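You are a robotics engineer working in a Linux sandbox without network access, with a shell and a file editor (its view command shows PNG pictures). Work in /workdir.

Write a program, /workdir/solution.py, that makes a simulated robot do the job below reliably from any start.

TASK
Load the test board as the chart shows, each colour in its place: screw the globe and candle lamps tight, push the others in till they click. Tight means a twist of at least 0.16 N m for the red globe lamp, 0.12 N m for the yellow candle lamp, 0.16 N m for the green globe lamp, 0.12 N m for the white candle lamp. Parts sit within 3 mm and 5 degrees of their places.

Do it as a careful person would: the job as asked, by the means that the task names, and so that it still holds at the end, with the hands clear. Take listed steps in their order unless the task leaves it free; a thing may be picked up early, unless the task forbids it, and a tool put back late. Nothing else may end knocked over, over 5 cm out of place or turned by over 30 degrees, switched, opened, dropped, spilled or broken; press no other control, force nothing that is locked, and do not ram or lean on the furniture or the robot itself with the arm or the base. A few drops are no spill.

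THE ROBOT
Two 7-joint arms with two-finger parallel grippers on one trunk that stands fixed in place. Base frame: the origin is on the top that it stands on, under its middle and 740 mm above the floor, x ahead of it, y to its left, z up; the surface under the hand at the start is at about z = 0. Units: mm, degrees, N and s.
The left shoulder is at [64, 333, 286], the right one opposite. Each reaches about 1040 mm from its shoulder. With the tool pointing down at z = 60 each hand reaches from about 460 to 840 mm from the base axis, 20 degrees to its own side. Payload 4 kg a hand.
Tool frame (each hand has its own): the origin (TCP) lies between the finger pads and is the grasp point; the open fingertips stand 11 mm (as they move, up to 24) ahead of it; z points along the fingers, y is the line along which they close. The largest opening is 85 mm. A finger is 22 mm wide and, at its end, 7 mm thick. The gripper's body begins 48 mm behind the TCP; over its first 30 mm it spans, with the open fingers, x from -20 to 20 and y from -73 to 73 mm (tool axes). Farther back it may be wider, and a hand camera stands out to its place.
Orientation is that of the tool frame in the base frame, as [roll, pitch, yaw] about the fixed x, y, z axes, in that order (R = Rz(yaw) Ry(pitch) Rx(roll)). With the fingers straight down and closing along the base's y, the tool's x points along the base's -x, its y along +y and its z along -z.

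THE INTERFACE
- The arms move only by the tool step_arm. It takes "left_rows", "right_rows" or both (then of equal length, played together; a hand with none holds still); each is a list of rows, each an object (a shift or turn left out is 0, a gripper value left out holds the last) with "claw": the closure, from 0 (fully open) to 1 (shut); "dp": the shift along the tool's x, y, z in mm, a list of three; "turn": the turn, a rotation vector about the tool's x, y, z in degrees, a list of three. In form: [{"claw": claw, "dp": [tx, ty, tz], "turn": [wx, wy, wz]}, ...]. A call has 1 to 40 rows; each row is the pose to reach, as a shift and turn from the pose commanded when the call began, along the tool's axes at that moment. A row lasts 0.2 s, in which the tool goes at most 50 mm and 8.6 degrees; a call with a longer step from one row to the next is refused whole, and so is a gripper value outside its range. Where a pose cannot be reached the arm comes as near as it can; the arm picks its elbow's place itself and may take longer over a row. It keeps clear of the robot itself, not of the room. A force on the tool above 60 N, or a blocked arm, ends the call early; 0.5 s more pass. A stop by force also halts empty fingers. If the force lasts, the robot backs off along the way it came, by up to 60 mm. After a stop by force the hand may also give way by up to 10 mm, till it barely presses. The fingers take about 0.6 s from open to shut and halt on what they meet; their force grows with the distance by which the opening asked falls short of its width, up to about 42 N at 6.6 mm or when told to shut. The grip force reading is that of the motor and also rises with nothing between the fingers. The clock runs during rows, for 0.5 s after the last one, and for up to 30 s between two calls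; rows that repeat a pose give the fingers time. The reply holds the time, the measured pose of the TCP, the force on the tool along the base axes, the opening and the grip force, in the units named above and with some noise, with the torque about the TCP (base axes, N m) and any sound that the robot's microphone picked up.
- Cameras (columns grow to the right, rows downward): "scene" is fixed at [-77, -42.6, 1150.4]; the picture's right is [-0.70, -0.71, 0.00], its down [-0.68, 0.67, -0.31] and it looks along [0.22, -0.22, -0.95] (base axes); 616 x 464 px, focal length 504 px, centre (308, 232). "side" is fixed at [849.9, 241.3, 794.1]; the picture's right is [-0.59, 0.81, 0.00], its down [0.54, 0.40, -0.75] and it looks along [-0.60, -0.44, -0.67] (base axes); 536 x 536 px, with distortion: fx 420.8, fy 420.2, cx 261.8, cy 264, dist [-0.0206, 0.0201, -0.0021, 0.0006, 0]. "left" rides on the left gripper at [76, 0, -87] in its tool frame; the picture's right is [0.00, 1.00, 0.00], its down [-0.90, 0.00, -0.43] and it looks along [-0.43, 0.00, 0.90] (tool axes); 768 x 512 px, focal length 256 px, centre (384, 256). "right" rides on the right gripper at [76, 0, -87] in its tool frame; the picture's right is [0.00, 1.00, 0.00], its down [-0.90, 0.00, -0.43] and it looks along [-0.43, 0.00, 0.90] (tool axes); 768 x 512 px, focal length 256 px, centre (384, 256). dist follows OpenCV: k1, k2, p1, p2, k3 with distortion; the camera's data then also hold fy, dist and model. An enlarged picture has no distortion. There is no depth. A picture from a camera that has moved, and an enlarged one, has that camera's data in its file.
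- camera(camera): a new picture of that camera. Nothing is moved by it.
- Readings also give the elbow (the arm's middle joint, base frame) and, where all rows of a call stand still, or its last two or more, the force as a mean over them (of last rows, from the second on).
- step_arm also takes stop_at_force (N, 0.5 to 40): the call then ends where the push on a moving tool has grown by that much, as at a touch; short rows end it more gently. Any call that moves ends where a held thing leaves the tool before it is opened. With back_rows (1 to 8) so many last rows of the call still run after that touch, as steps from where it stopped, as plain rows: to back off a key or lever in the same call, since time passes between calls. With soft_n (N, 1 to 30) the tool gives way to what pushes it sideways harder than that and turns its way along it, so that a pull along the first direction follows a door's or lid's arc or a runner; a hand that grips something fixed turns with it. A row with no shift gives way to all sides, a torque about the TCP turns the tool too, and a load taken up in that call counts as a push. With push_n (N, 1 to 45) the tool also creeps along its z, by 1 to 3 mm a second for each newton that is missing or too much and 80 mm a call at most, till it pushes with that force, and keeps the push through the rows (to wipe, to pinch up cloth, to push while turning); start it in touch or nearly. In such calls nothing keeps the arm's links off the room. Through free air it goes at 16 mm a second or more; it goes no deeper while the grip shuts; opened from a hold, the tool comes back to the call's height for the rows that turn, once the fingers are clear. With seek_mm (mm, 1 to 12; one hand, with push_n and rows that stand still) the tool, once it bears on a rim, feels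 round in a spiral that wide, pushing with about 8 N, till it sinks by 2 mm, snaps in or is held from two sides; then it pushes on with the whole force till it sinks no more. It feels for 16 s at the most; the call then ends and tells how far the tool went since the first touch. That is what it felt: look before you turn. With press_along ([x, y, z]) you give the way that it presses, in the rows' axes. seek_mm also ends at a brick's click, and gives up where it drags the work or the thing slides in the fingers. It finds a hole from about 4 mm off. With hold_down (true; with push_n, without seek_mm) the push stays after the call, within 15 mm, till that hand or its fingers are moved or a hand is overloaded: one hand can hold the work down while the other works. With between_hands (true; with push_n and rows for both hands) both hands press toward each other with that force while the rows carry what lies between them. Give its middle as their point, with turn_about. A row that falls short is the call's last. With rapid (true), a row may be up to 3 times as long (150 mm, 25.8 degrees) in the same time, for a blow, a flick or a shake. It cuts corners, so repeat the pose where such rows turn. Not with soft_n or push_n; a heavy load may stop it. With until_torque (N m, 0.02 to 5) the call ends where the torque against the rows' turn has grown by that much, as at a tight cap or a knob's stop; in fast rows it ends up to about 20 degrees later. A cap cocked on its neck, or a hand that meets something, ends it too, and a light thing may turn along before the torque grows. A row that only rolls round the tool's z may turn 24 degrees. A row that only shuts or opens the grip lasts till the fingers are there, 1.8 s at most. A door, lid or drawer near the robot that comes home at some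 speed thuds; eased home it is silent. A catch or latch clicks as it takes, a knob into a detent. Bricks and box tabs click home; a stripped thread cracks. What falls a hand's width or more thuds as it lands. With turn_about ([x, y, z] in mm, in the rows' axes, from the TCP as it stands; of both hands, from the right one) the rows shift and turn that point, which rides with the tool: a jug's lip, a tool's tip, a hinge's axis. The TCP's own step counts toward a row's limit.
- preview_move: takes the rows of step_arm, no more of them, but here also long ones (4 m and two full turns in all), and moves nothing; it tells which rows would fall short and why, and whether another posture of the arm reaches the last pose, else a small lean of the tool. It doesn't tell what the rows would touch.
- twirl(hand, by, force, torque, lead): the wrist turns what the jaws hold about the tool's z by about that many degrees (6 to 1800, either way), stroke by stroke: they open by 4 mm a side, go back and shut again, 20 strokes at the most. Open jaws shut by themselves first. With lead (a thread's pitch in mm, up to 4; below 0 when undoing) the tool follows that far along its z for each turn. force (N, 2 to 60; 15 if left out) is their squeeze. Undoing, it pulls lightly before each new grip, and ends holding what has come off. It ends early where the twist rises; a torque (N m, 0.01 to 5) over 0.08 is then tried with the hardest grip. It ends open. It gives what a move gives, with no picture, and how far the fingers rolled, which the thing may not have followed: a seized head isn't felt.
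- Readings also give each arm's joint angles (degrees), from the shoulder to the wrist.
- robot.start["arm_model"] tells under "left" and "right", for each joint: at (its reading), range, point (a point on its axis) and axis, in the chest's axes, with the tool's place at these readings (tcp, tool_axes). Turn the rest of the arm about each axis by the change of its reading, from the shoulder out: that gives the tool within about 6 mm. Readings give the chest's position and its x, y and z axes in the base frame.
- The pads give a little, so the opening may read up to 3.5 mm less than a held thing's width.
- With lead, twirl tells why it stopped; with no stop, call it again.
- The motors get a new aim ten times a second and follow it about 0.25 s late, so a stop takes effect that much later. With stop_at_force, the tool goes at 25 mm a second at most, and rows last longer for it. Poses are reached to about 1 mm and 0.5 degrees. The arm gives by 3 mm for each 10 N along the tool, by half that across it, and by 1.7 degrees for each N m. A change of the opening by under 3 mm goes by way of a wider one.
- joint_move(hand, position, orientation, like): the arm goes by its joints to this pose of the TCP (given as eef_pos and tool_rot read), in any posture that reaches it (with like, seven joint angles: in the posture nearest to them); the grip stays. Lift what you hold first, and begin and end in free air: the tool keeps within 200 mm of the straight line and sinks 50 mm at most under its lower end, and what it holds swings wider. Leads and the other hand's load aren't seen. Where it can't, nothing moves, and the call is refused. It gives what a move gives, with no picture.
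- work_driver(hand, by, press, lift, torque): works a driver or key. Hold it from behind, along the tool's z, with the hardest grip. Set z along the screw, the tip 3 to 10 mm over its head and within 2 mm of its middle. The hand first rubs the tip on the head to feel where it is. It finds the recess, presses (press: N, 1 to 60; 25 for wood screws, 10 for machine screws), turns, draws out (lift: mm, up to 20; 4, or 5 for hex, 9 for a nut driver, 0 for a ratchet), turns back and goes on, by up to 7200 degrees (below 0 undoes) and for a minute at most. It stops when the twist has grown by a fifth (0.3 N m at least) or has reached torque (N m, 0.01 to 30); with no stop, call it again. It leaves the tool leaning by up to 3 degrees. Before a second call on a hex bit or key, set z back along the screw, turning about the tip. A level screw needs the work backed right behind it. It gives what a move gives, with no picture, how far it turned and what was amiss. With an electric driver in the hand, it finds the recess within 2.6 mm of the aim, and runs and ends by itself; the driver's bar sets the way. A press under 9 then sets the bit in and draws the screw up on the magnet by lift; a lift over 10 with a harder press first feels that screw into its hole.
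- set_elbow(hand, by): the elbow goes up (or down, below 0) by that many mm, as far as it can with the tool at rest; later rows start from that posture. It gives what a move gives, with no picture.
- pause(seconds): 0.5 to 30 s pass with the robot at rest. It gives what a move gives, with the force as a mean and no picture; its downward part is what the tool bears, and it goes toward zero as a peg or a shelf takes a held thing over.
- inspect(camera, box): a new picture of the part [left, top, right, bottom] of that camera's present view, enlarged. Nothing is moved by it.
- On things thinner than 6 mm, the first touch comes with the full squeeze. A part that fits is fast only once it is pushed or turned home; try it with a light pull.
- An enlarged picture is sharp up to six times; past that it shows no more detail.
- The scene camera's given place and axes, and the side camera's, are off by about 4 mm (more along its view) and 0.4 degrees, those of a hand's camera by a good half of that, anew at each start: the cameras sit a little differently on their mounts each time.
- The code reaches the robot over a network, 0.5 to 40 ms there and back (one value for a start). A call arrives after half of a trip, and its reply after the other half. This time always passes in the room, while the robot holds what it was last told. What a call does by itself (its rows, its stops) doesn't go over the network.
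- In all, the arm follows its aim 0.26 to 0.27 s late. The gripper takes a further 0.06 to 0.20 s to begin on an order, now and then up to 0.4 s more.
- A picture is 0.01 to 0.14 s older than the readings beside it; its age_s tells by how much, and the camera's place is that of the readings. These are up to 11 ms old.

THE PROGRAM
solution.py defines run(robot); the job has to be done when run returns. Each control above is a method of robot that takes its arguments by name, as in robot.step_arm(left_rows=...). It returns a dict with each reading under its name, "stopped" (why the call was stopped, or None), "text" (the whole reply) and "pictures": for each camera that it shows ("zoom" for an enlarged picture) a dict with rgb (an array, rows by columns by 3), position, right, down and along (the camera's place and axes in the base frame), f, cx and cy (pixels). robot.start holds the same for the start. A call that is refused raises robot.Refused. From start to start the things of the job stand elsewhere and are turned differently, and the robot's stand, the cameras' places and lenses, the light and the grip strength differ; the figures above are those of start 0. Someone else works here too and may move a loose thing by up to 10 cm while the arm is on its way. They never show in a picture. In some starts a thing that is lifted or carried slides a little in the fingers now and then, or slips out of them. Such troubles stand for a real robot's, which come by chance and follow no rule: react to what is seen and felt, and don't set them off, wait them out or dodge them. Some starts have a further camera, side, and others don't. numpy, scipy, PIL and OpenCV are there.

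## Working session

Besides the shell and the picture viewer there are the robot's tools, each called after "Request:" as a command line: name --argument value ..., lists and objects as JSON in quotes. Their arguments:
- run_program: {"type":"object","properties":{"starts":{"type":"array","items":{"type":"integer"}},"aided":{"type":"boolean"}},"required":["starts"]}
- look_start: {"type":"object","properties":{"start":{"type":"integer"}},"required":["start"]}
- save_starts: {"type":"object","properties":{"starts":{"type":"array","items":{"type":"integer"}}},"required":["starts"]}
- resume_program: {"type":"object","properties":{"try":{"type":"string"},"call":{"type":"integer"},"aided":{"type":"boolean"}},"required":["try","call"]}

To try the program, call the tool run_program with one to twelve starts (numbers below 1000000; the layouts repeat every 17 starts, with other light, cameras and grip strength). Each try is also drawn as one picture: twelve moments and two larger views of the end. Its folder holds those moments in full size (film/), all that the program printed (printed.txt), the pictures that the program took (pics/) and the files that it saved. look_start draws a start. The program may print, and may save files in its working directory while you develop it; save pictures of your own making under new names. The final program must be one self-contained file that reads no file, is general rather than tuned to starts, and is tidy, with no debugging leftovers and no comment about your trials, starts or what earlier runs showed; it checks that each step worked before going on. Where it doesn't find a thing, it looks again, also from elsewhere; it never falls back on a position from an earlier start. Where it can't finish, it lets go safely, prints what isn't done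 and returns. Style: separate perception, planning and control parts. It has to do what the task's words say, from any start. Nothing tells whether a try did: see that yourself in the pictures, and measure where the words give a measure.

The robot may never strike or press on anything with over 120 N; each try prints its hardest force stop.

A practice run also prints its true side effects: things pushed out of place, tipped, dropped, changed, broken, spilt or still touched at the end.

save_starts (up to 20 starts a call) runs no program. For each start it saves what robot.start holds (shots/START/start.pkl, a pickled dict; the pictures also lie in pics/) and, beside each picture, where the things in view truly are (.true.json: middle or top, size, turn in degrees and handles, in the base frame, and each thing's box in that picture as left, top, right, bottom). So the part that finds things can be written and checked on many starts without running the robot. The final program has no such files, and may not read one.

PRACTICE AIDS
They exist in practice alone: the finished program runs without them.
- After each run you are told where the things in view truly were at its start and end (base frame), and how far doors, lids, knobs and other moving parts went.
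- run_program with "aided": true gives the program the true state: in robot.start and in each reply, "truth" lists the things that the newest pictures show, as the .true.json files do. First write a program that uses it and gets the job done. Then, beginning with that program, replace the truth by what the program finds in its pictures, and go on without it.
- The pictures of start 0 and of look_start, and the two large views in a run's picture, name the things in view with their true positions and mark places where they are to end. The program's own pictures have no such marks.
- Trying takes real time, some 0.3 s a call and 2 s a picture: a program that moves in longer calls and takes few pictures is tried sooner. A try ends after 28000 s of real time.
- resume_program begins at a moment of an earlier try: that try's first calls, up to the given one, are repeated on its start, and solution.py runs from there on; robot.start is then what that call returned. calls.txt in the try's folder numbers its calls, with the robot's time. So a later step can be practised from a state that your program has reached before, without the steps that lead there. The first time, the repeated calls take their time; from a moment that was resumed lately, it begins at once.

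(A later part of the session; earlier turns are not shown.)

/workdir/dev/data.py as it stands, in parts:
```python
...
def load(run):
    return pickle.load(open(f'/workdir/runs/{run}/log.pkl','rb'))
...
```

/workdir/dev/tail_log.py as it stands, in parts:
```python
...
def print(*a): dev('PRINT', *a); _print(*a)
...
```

```bash
cd /workdir; cat runs/021_start113/printed.txt; ls runs/021_start113/pics | grep png | tr '\n' ' '; cat runs/021_start111/printed.txt; ls runs/021_start111/ runs/021_start111/film;  ls runs/021_start111/pics | grep png | tr '\n' ' '; cat dev/build.sh; cat dev/v1.py
```

```text
Setback: the red globe lamp could not be measured.
Setback: the red globe lamp could not be measured.
Setback: the red globe lamp could not be measured.
Setback: the red globe lamp could not be measured.
Setback: the red globe lamp could not be measured.
Setback: the red globe lamp could not be measured.
Setback: the green globe lamp could not be measured.
Setback: the red globe lamp could not be measured.
Setback: the red globe lamp could not be measured.
Setback: the red globe lamp could not be measured.
Setback: the red globe lamp could not be measured.
Not done: red globe lamp.
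000_left.png 000_right.png 000_scene.png 000_side.png 002_left.png 003_right.png 004_scene.png 016_left.png 019_left.png 022_left.png 026_left.png 029_left.png 033_left.png 039_right.png 042_right.png 045_right.png 049_zoom.png 052_zoom.png 058_zoom.png 065_zoom.png 068_zoom.png 073_zoom.png 081_right.png 082_zoom.png 086_zoom.png 089_zoom.png 093_zoom.png 096_zoom.png 099_zoom.png 103_zoom.png 107_zoom.png 112_zoom.png 116_zoom.png 120_zoom.png 124_zoom.png 127_right.png 128_zoom.png 132_zoom.png 135_zoom.png 140_zoom.png 143_zoom.png 146_zoom.png 150_zoom.png 153_right.png 154_zoom.png 157_zoom.png 161_zoom.png 165_zoom.png 169_zoom.png 172_zoom.png 175_zoom.png 179_zoom.png 182_zoom.png 186_zoom.png 190_zoom.png 193_zoom.png 197_right.png 198_zoom.png 201_zoom.png 204_zoom.png 209_zoom.png 212_zoom.png 215_zoom.png 219_zoom.png 223_zoom.png 226_zoom.png 230_zoom.png 233_zoom.png 237_zoom.png 242_zoom.png 248_right.png 249_zoom.png 252_zoom.png 255_zoom.png 260_zoom.png 263_zoom.png 266_zoom.png 270_zoom.png 273_right.png 274_zoom.png 278_zoom.png 281_zoom.png 284_right.png 285_zoom.png 290_zoom.png 293_zoom.png 296_zoom.png 299_zoom.png 332_zoom.png 337_left.png 338_zoom.png 342_zoom.png 346_zoom.png 349_zoom.png 353_zoom.png 357_left.png 358_zoom.png 361_zoom.png 364_zoom.png 368_zoom.png 370_zoom.png 375_zoom.png 379_zoom.png 390_zoom.png 455_zoom.png 458_left.png 459_zoom.png 463_zoom.png 466_zoom.png 471_zoom.png 474_zoom.png 521_zoom.png 526_right.png 527_zoom.png 530_zoom.png 533_zoom.png 541_zoom.png 544_zoom.png 548_zoom.png 551_zoom.png 564_left.png 565_zoom.png 569_zoom.png 572_zoom.png 576_zoom.png 579_zoom.png 585_zoom.png 588_left.png 589_zoom.png 592_zoom.png 595_zoom.png 599_zoom.png 601_zoom.png 608_zoom.png 611_zoom.png 620_zoom.png 623_left.png 624_zoom.png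 627_zoom.png 630_zoom.png 635_zoom.png 637_zoom.png 640_zoom.png 644_zoom.png 650_zoom.png 653_left.png 654_zoom.png 657_zoom.png 660_zoom.png 664_zoom.png 667_zoom.png 672_zoom.png 675_zoom.png 684_zoom.png 691_right.png 692_zoom.png 696_zoom.png 699_zoom.png 707_zoom.png 710_zoom.png 714_zoom.png 717_zoom.png 727_zoom.png 730_right.png 731_zoom.png 735_zoom.png 737_zoom.png 742_zoom.png 745_zoom.png 751_zoom.png 754_zoom.png 757_zoom.png 760_zoom.png 763_zoom.png 766_zoom.png 770_zoom.png 773_zoom.png 776_zoom.png 780_zoom.png 785_zoom.png 790_right.png 791_zoom.png 795_zoom.png 798_zoom.png 805_zoom.png 808_zoom.png 811_zoom.png 814_zoom.png 817_right.png 818_zoom.png 821_zoom.png 824_zoom.png 828_zoom.png 831_zoom.png 834_zoom.png 838_zoom.png 841_zoom.png 844_zoom.png 847_zoom.png 850_zoom.png 854_zoom.png 857_right.png 858_zoom.png 861_zoom.png 864_zoom.png 867_zoom.png 871_zoom.png 874_zoom.png 877_zoom.png 881_zoom.png 884_zoom.png 887_zoom.png 890_zoom.png 894_zoom.png 897_right.png 898_zoom.png 902_zoom.png 905_zoom.png 909_zoom.png Setback: the blue spot lamp could not be measured.
Setback: the blue spot lamp was not found.
Setback: the blue spot lamp was not found.
Setback: the blue spot lamp was not found.
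Setback: the blue spot lamp was not found.
Setback: the blue spot lamp was not found.
Setback: the blue spot lamp was not found.
Setback: the blue spot lamp was not found.
Setback: the blue spot lamp was not found.
Setback: the blue spot lamp was not found.
Not done: blue spot lamp.
runs/021_start111/:
calls.txt
film
film.png
pics
printed.txt
solution.py

runs/021_start111/film:
00_0s.png
01_39s.png
02_119s.png
03_175s.png
04_250s.png
05_348s.png
06_540s.png
07_743s.png
08_918s.png
09_1073s.png
10_1321s.png
11_1530s.png
000_left.png 000_right.png 000_scene.png 000_side.png 003_left.png 004_right.png 005_scene.png 017_right.png 020_right.png 024_right.png 028_right.png 032_right.png 039_left.png 042_left.png 046_left.png 049_zoom.png 053_zoom.png 058_zoom.png 064_zoom.png 069_zoom.png 072_zoom.png 076_right.png 077_zoom.png 080_zoom.png 084_zoom.png 092_zoom.png 095_zoom.png 1000_zoom.png 1003_zoom.png 1006_zoom.png 1009_zoom.png 1014_zoom.png 1017_zoom.png 1020_zoom.png 1023_zoom.png 1026_zoom.png 1029_zoom.png 102_zoom.png 1032_zoom.png 1035_zoom.png 1038_zoom.png 1042_zoom.png 1045_zoom.png 1048_zoom.png 1053_zoom.png 1056_zoom.png 1059_zoom.png 1062_zoom.png 107_zoom.png 117_zoom.png 187_zoom.png 190_left.png 191_zoom.png 196_zoom.png 199_zoom.png 203_zoom.png 207_zoom.png 250_zoom.png 253_left.png 254_zoom.png 258_zoom.png 261_zoom.png 267_zoom.png 270_zoom.png 301_zoom.png 307_right.png 308_zoom.png 312_zoom.png 314_zoom.png 317_zoom.png 320_zoom.png 358_zoom.png 361_right.png 362_zoom.png 366_zoom.png 368_zoom.png 371_zoom.png 374_zoom.png 383_zoom.png 389_left.png 390_zoom.png 393_zoom.png 396_zoom.png 403_zoom.png 407_zoom.png 410_zoom.png 413_zoom.png 416_zoom.png 420_zoom.png 423_zoom.png 426_zoom.png 429_zoom.png 432_zoom.png 435_zoom.png 438_zoom.png 442_zoom.png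 445_zoom.png 449_zoom.png 455_zoom.png 458_zoom.png 465_zoom.png 469_zoom.png 472_zoom.png 475_zoom.png 478_zoom.png 481_zoom.png 485_zoom.png 488_zoom.png 491_zoom.png 496_zoom.png 499_zoom.png 502_zoom.png 505_zoom.png 508_zoom.png 512_zoom.png 515_zoom.png 521_zoom.png 524_zoom.png 527_zoom.png 532_zoom.png 535_zoom.png 538_zoom.png 541_zoom.png 544_zoom.png 547_zoom.png 551_zoom.png 556_zoom.png 560_zoom.png 563_zoom.png 566_zoom.png 569_zoom.png 572_zoom.png 575_zoom.png 578_zoom.png 583_zoom.png 586_zoom.png 591_zoom.png 595_zoom.png 598_zoom.png 601_zoom.png 604_zoom.png 607_zoom.png 610_zoom.png 614_zoom.png 618_zoom.png 622_zoom.png 625_zoom.png 628_zoom.png 631_zoom.png 634_zoom.png 637_zoom.png 643_zoom.png 646_zoom.png 649_zoom.png 652_zoom.png 655_zoom.png 658_zoom.png 662_zoom.png 665_zoom.png 668_zoom.png 671_zoom.png 675_zoom.png 678_zoom.png 681_zoom.png 684_zoom.png 687_zoom.png 691_zoom.png 694_zoom.png 699_zoom.png 702_zoom.png 705_zoom.png 708_left.png 709_zoom.png 712_zoom.png 715_zoom.png 719_zoom.png 721_zoom.png 724_zoom.png 727_zoom.png 736_zoom.png 739_left.png 740_zoom.png 744_zoom.png 747_zoom.png 751_zoom.png 754_zoom.png 762_zoom.png 767_right.png 768_zoom.png 771_zoom.png 774_zoom.png 778_zoom.png 781_zoom.png 788_zoom.png 791_zoom.png 798_zoom.png 801_right.png 802_zoom.png 805_zoom.png 808_zoom.png 812_zoom.png 814_zoom.png 818_zoom.png 821_zoom.png 829_zoom.png 832_zoom.png 835_zoom.png 839_zoom.png 842_zoom.png 845_zoom.png 848_zoom.png 851_zoom.png 854_zoom.png 857_zoom.png 860_zoom.png 863_zoom.png 866_zoom.png 869_zoom.png 872_zoom.png 875_zoom.png 880_zoom.png 883_zoom.png 886_zoom.png 891_zoom.png 894_zoom.png 897_zoom.png 901_zoom.png 904_zoom.png 907_zoom.png 911_zoom.png 914_zoom.png 917_zoom.png 920_zoom.png 923_zoom.png 926_zoom.png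 929_zoom.png 932_zoom.png 935_zoom.png 938_zoom.png 943_zoom.png 946_zoom.png 951_zoom.png 954_zoom.png 957_zoom.png 961_zoom.png 964_zoom.png 967_zoom.png 970_zoom.png 974_zoom.png 977_zoom.png 980_zoom.png 983_zoom.png 986_zoom.png 989_zoom.png 994_zoom.png 997_zoom.png #!/bin/bash
# usage: dev/build.sh [dev tail files]
cd /workdir; cat src/*.py "$@" > solution.py; cat src/*.py > dev/sol.py; python -c "import ast;ast.parse(open('/workdir/solution.py').read())"; wc -l solution.py
"v1.py RUN colour n... : crops with the believed pose and labels"
from job import *
j=J(sys.argv[1]); c=sys.argv[2]; L=j.L[c]; ims=[]
ns=[l['n'] for l in j.log if l['key']=='zoom' and int(sys.argv[3])<=l['n']<=int(sys.argv[4])]
for n in ns:
    v=j.view(n); j.at(n); T=L.pose if L.pose is not None else flat_pose(*j.truth(n,c)['centre'][:2])
    a=crop_on(v,L,T,len(sys.argv)>5,300,pad=25); rgb=v.rgb; v.labels; v.rgb=PAL[v.labels]; b=crop_on(v,L,T,True,300,pad=25); ims.append(np.vstack([a,b]))
    print(n,v.cam,v.eye,end='; ')
cv2.imwrite('/workdir/v/a.png',np.hstack(ims[:6])[:,:,::-1])
```

```bash
cd /workdir; python - <<'E'
import cv2,numpy as np
d='runs/021_start113/pics/'
fs=['081_right','082_zoom','128_zoom','154_zoom','198_zoom','285_zoom']
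ims=[cv2.resize(cv2.imread(d+f+'.png'),(576,384)) for f in fs]
cv2.imwrite('v/a.png',np.vstack([np.hstack(ims[:3]),np.hstack(ims[3:])]))
E
dev/build.sh dev/tail_log.py
```

```text
2617 solution.py
```

View /workdir/v/a.png

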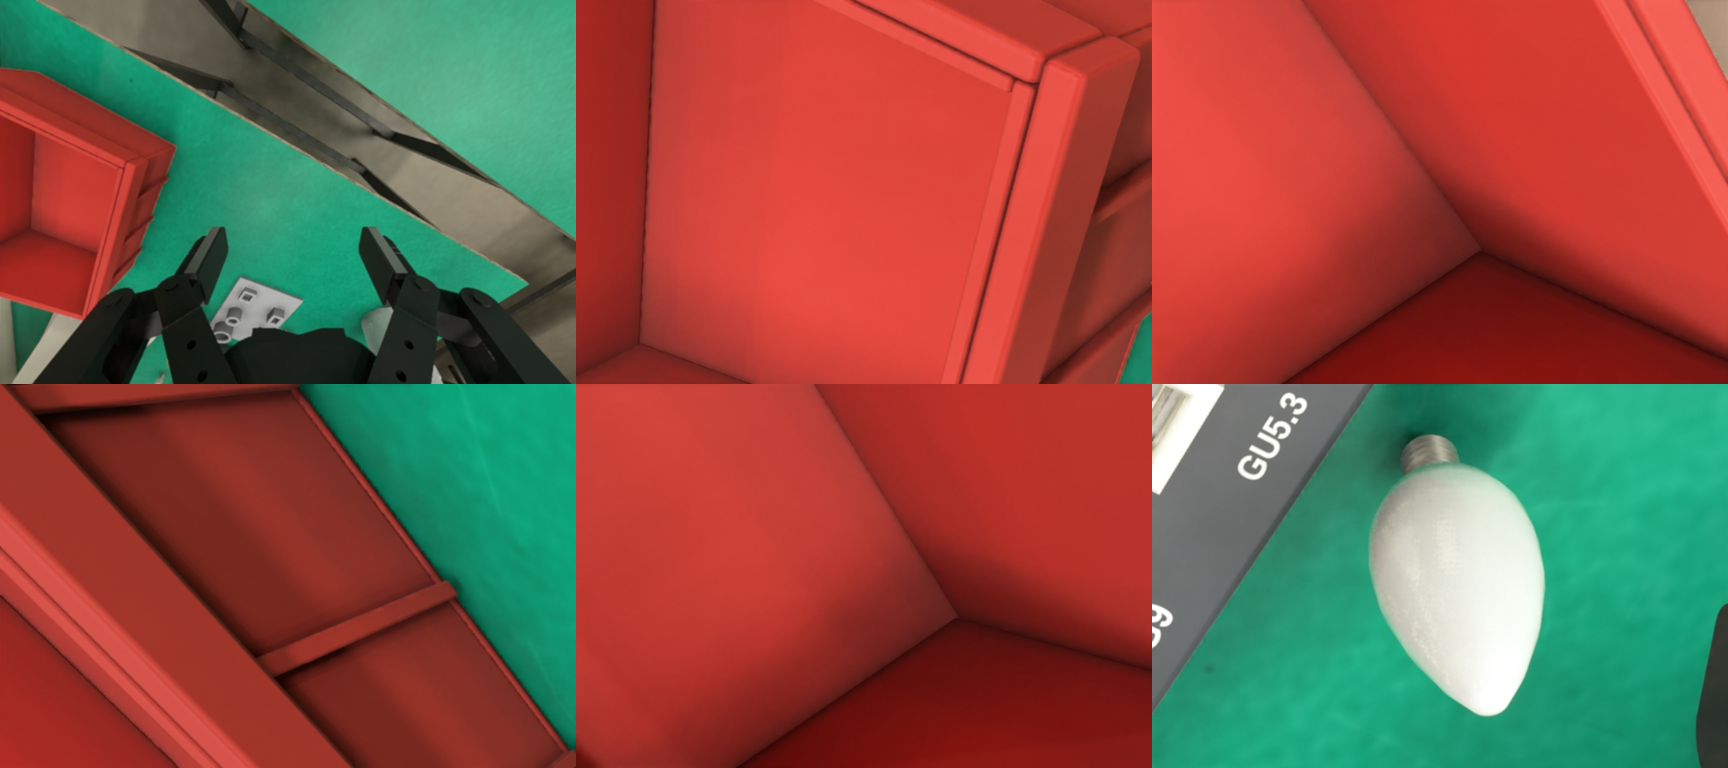

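```bash
cd /workdir; python - <<'E'
import cv2,numpy as np
d='runs/021_start113/pics/'
fs=['004_scene','039_right','042_right','045_right','016_left','019_left']
ims=[cv2.resize(cv2.imread(d+f+'.png'),(576,400)) for f in fs]
cv2.imwrite('v/a.png',np.vstack([np.hstack(ims[:3]),np.hstack(ims[3:])]))
E
python - <<'E'
import json,glob
for s in range(17):
    seen={}
    for f in glob.glob(f'/workdir/shots/{s}/**/*.true.json',recursive=True):
        D=json.load(open(f)); D=D if isinstance(D,list) else D.get('things',D)
        for t in D:
            if not t['name'].endswith('lamp'): seen[t['name']]=t
    print(s,[(k[:10],[round(x) for x in t.get('centre',t.get('middle',[0]))[:2]],round(t.get('yaw',0))) for k,t in seen.items()])
E
```

```text
0 [('loading ch', [564, -150], -88), ('lamp carri', [331, -593], -86), ('parts crat', [620, -710], -92)]
1 [('lamp carri', [310, 165], -90), ('loading ch', [573, -138], -94), ('parts crat', [620, -610], -92)]
2 [('loading ch', [559, -64], -90), ('lamp carri', [310, 265], -90), ('parts crat', [620, -510], -92)]
3 [('loading ch', [575, 120], -94), ('lamp carri', [338, 541], -101), ('parts crat', [620, -260], -92)]
4 [('lamp carri', [310, -465], -90), ('loading ch', [580, -208], -99)]
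5 [('loading ch', [573, 199], -73), ('parts crat', [620, -260], -92), ('lamp carri', [271, 522], -71)]
6 [('parts crat', [620, -710], -92), ('lamp carri', [310, 65], -90), ('loading ch', [573, -244], -86)]
7 [('lamp carri', [310, 365], -90), ('parts crat', [620, -410], -92), ('loading ch', [544, -46], -88)]
8 [('lamp carri', [350, -61], -93), ('loading ch', [573, 247], -92), ('parts crat', [620, -210], -92)]
9 [('loading ch', [552, -45], -90), ('lamp carri', [310, 165], -90), ('parts crat', [620, -610], -92)]
10 [('loading ch', [561, 113], -80), ('parts crat', [620, -410], -92), ('lamp carri', [310, 365], -90)]
11 [('loading ch', [581, 77], -100), ('lamp carri', [310, 415], -90)]
12 [('loading ch', [556, 192], -84), ('lamp carri', [310, -165], -90)]
13 [('loading ch', [594, -95], -102), ('lamp carri', [310, 265], -90), ('parts crat', [620, -510], -92)]
14 [('lamp carri', [280, -151], -90), ('loading ch', [584, 89], -86), ('parts crat', [620, -310], -92)]
15 [('loading ch', [536, -34], -80), ('lamp carri', [310, 365], -90), ('parts crat', [620, -410], -92)]
16 [('loading ch', [585, -82], -82), ('lamp carri', [362, -328], -94), ('parts crat', [620, -460], -92)]
```

View /workdir/v/a.png

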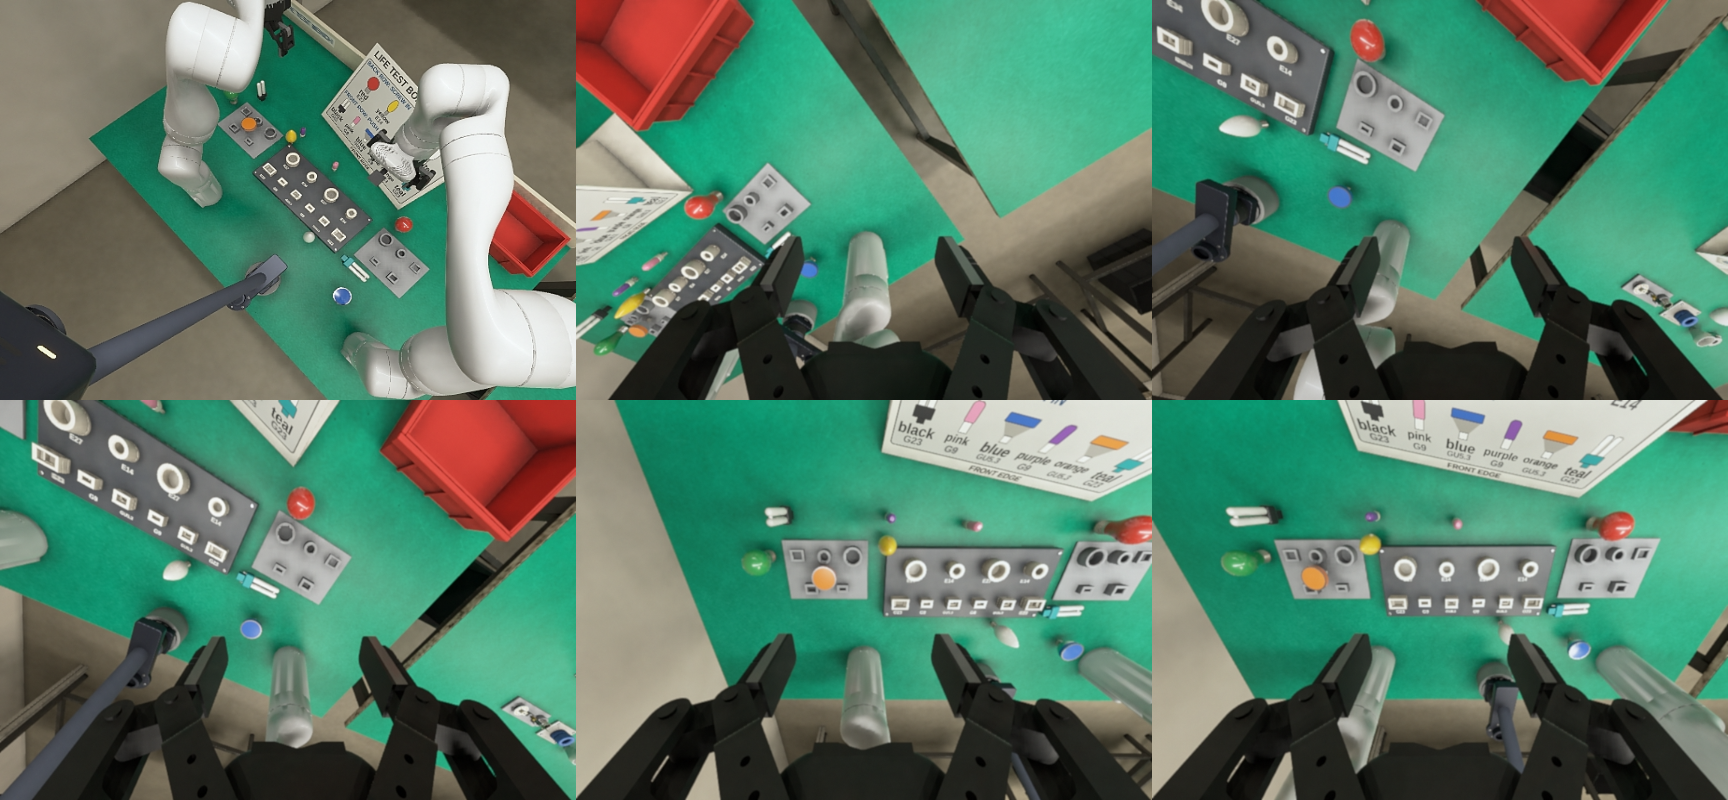

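Request:
run_program --starts '[111,113]' --aided true

```text
start 111: the program ran to its end; ended at 809 s after 518 calls; force stops 0; side effects: none; picture: runs/022_start111/film.png
truly, at the start (base frame, mm): blue spot lamp middle [216.0, -360.0, 24.0], turned 84.0 degrees; orange spot lamp middle [212.0, 65.0, 24.0], turned -67.0 degrees; pink capsule lamp middle [556.0, -326.0, 29.0], turned 42.0 degrees; purple capsule lamp middle [209.0, 315.0, 29.0], turned -5.0 degrees; red globe lamp middle [337.0, -347.0, 36.0], turned -155.0 degrees; yellow candle lamp middle [506.0, 222.0, 47.0], turned -9.0 degrees; green globe lamp middle [403.0, 90.0, 44.0], turned -109.0 degrees; white candle lamp middle [238.0, -618.0, 47.0], turned 104.0 degrees; black tube lamp middle [421.0, 289.0, 51.0], turned 86.0 degrees; teal tube lamp middle [131.0, -510.0, 51.0], turned -143.0 degrees; loading chart middle [552.0, -45.0, 133.0], turned -90.0 degrees; lamp carrier middle [310.0, 165.0, 13.0], turned -90.0 degrees; lamp carrier middle [310.0, -465.0, 13.0], turned -90.0 degrees; parts crate middle [620.0, -610.0, 45.0], turned -92.0 degrees
truly, at the end (base frame, mm): blue spot lamp middle [249.0, -120.0, 52.0], turned -91.0 degrees; orange spot lamp middle [249.0, -240.0, 52.0], turned -92.0 degrees; pink capsule lamp middle [249.0, -60.0, 57.0], turned 91.0 degrees; purple capsule lamp middle [249.0, -180.0, 57.0], turned 90.0 degrees; red globe lamp middle [325.0, -24.0, 72.0], turned 25.0 degrees; yellow candle lamp middle [325.0, -108.0, 75.0], turned -50.0 degrees; green globe lamp middle [325.0, -192.0, 72.0], turned -135.0 degrees; white candle lamp middle [325.0, -276.0, 75.0], turned 171.0 degrees; black tube lamp middle [249.0,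 0.0, 79.0], turned 90.0 degrees; teal tube lamp middle [249.0, -300.0, 79.0], turned -90.0 degrees
Setback: the red globe lamp is not quite where it was.
All lamps are in their sockets.

start 113: the program ran to its end; ended at 1476 s after 847 calls; force stops 0; side effects: none; picture: runs/022_start113/film.png
truly, at the start (base frame, mm): blue spot lamp middle [126.0, -187.0, 24.0], turned -1.0 degrees; orange spot lamp middle [309.0, 413.0, 30.0], turned 88.0 degrees; pink capsule lamp middle [407.0, 123.0, 29.0], turned -119.0 degrees; purple capsule lamp middle [420.0, 282.0, 29.0], turned -11.0 degrees; red globe lamp middle [404.0, -153.0, 44.0], turned 16.0 degrees; yellow candle lamp middle [374.0, 287.0, 47.0], turned 169.0 degrees; green globe lamp middle [344.0, 537.0, 44.0], turned -145.0 degrees; white candle lamp middle [180.0, 3.0, 47.0], turned 162.0 degrees; black tube lamp middle [423.0, 482.0, 51.0], turned -4.0 degrees; teal tube lamp middle [217.0, -155.0, 8.0], turned -178.0 degrees; loading chart middle [581.0, 77.0, 133.0], turned -100.0 degrees; lamp carrier middle [310.0, 415.0, 13.0], turned -90.0 degrees; lamp carrier middle [310.0, -215.0, 13.0], turned -90.0 degrees
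truly, at the end (base frame, mm): blue spot lamp middle [249.0, 130.0, 52.0], turned 88.0 degrees; orange spot lamp middle [249.0, 10.0, 52.0], turned -89.0 degrees; pink capsule lamp middle [249.0, 190.0, 57.0], turned -90.0 degrees; purple capsule lamp middle [249.0, 70.0, 57.0], turned -90.0 degrees; red globe lamp middle [404.0, -153.0, 44.0], turned 16.0 degrees; yellow candle lamp middle [325.0, 142.0, 75.0], turned -152.0 degrees; green globe lamp middle [325.0, 58.0, 72.0], turned 137.0 degrees; white candle lamp middle [325.0, -26.0, 75.0], turned 151.0 degrees; black tube lamp middle [249.0, 250.0, 79.0], turned -90.0 degrees; teal tube lamp middle [249.0, -50.0, 79.0], turned -90.0 degrees
Setback: the red globe lamp could not be measured.
Setback: the red globe lamp could not be measured.
Setback: the red globe lamp could not be measured.
Setback: the red globe lamp could not be measured.
Setback: the red globe lamp could not be measured.
Setback: the red globe lamp could not be measured.
Setback: the red globe lamp could not be measured.
Setback: the red globe lamp could not be measured.
Setback: the red globe lamp could not be measured.
Setback: the red globe lamp could not be measured.
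Not done: red globe lamp.
```

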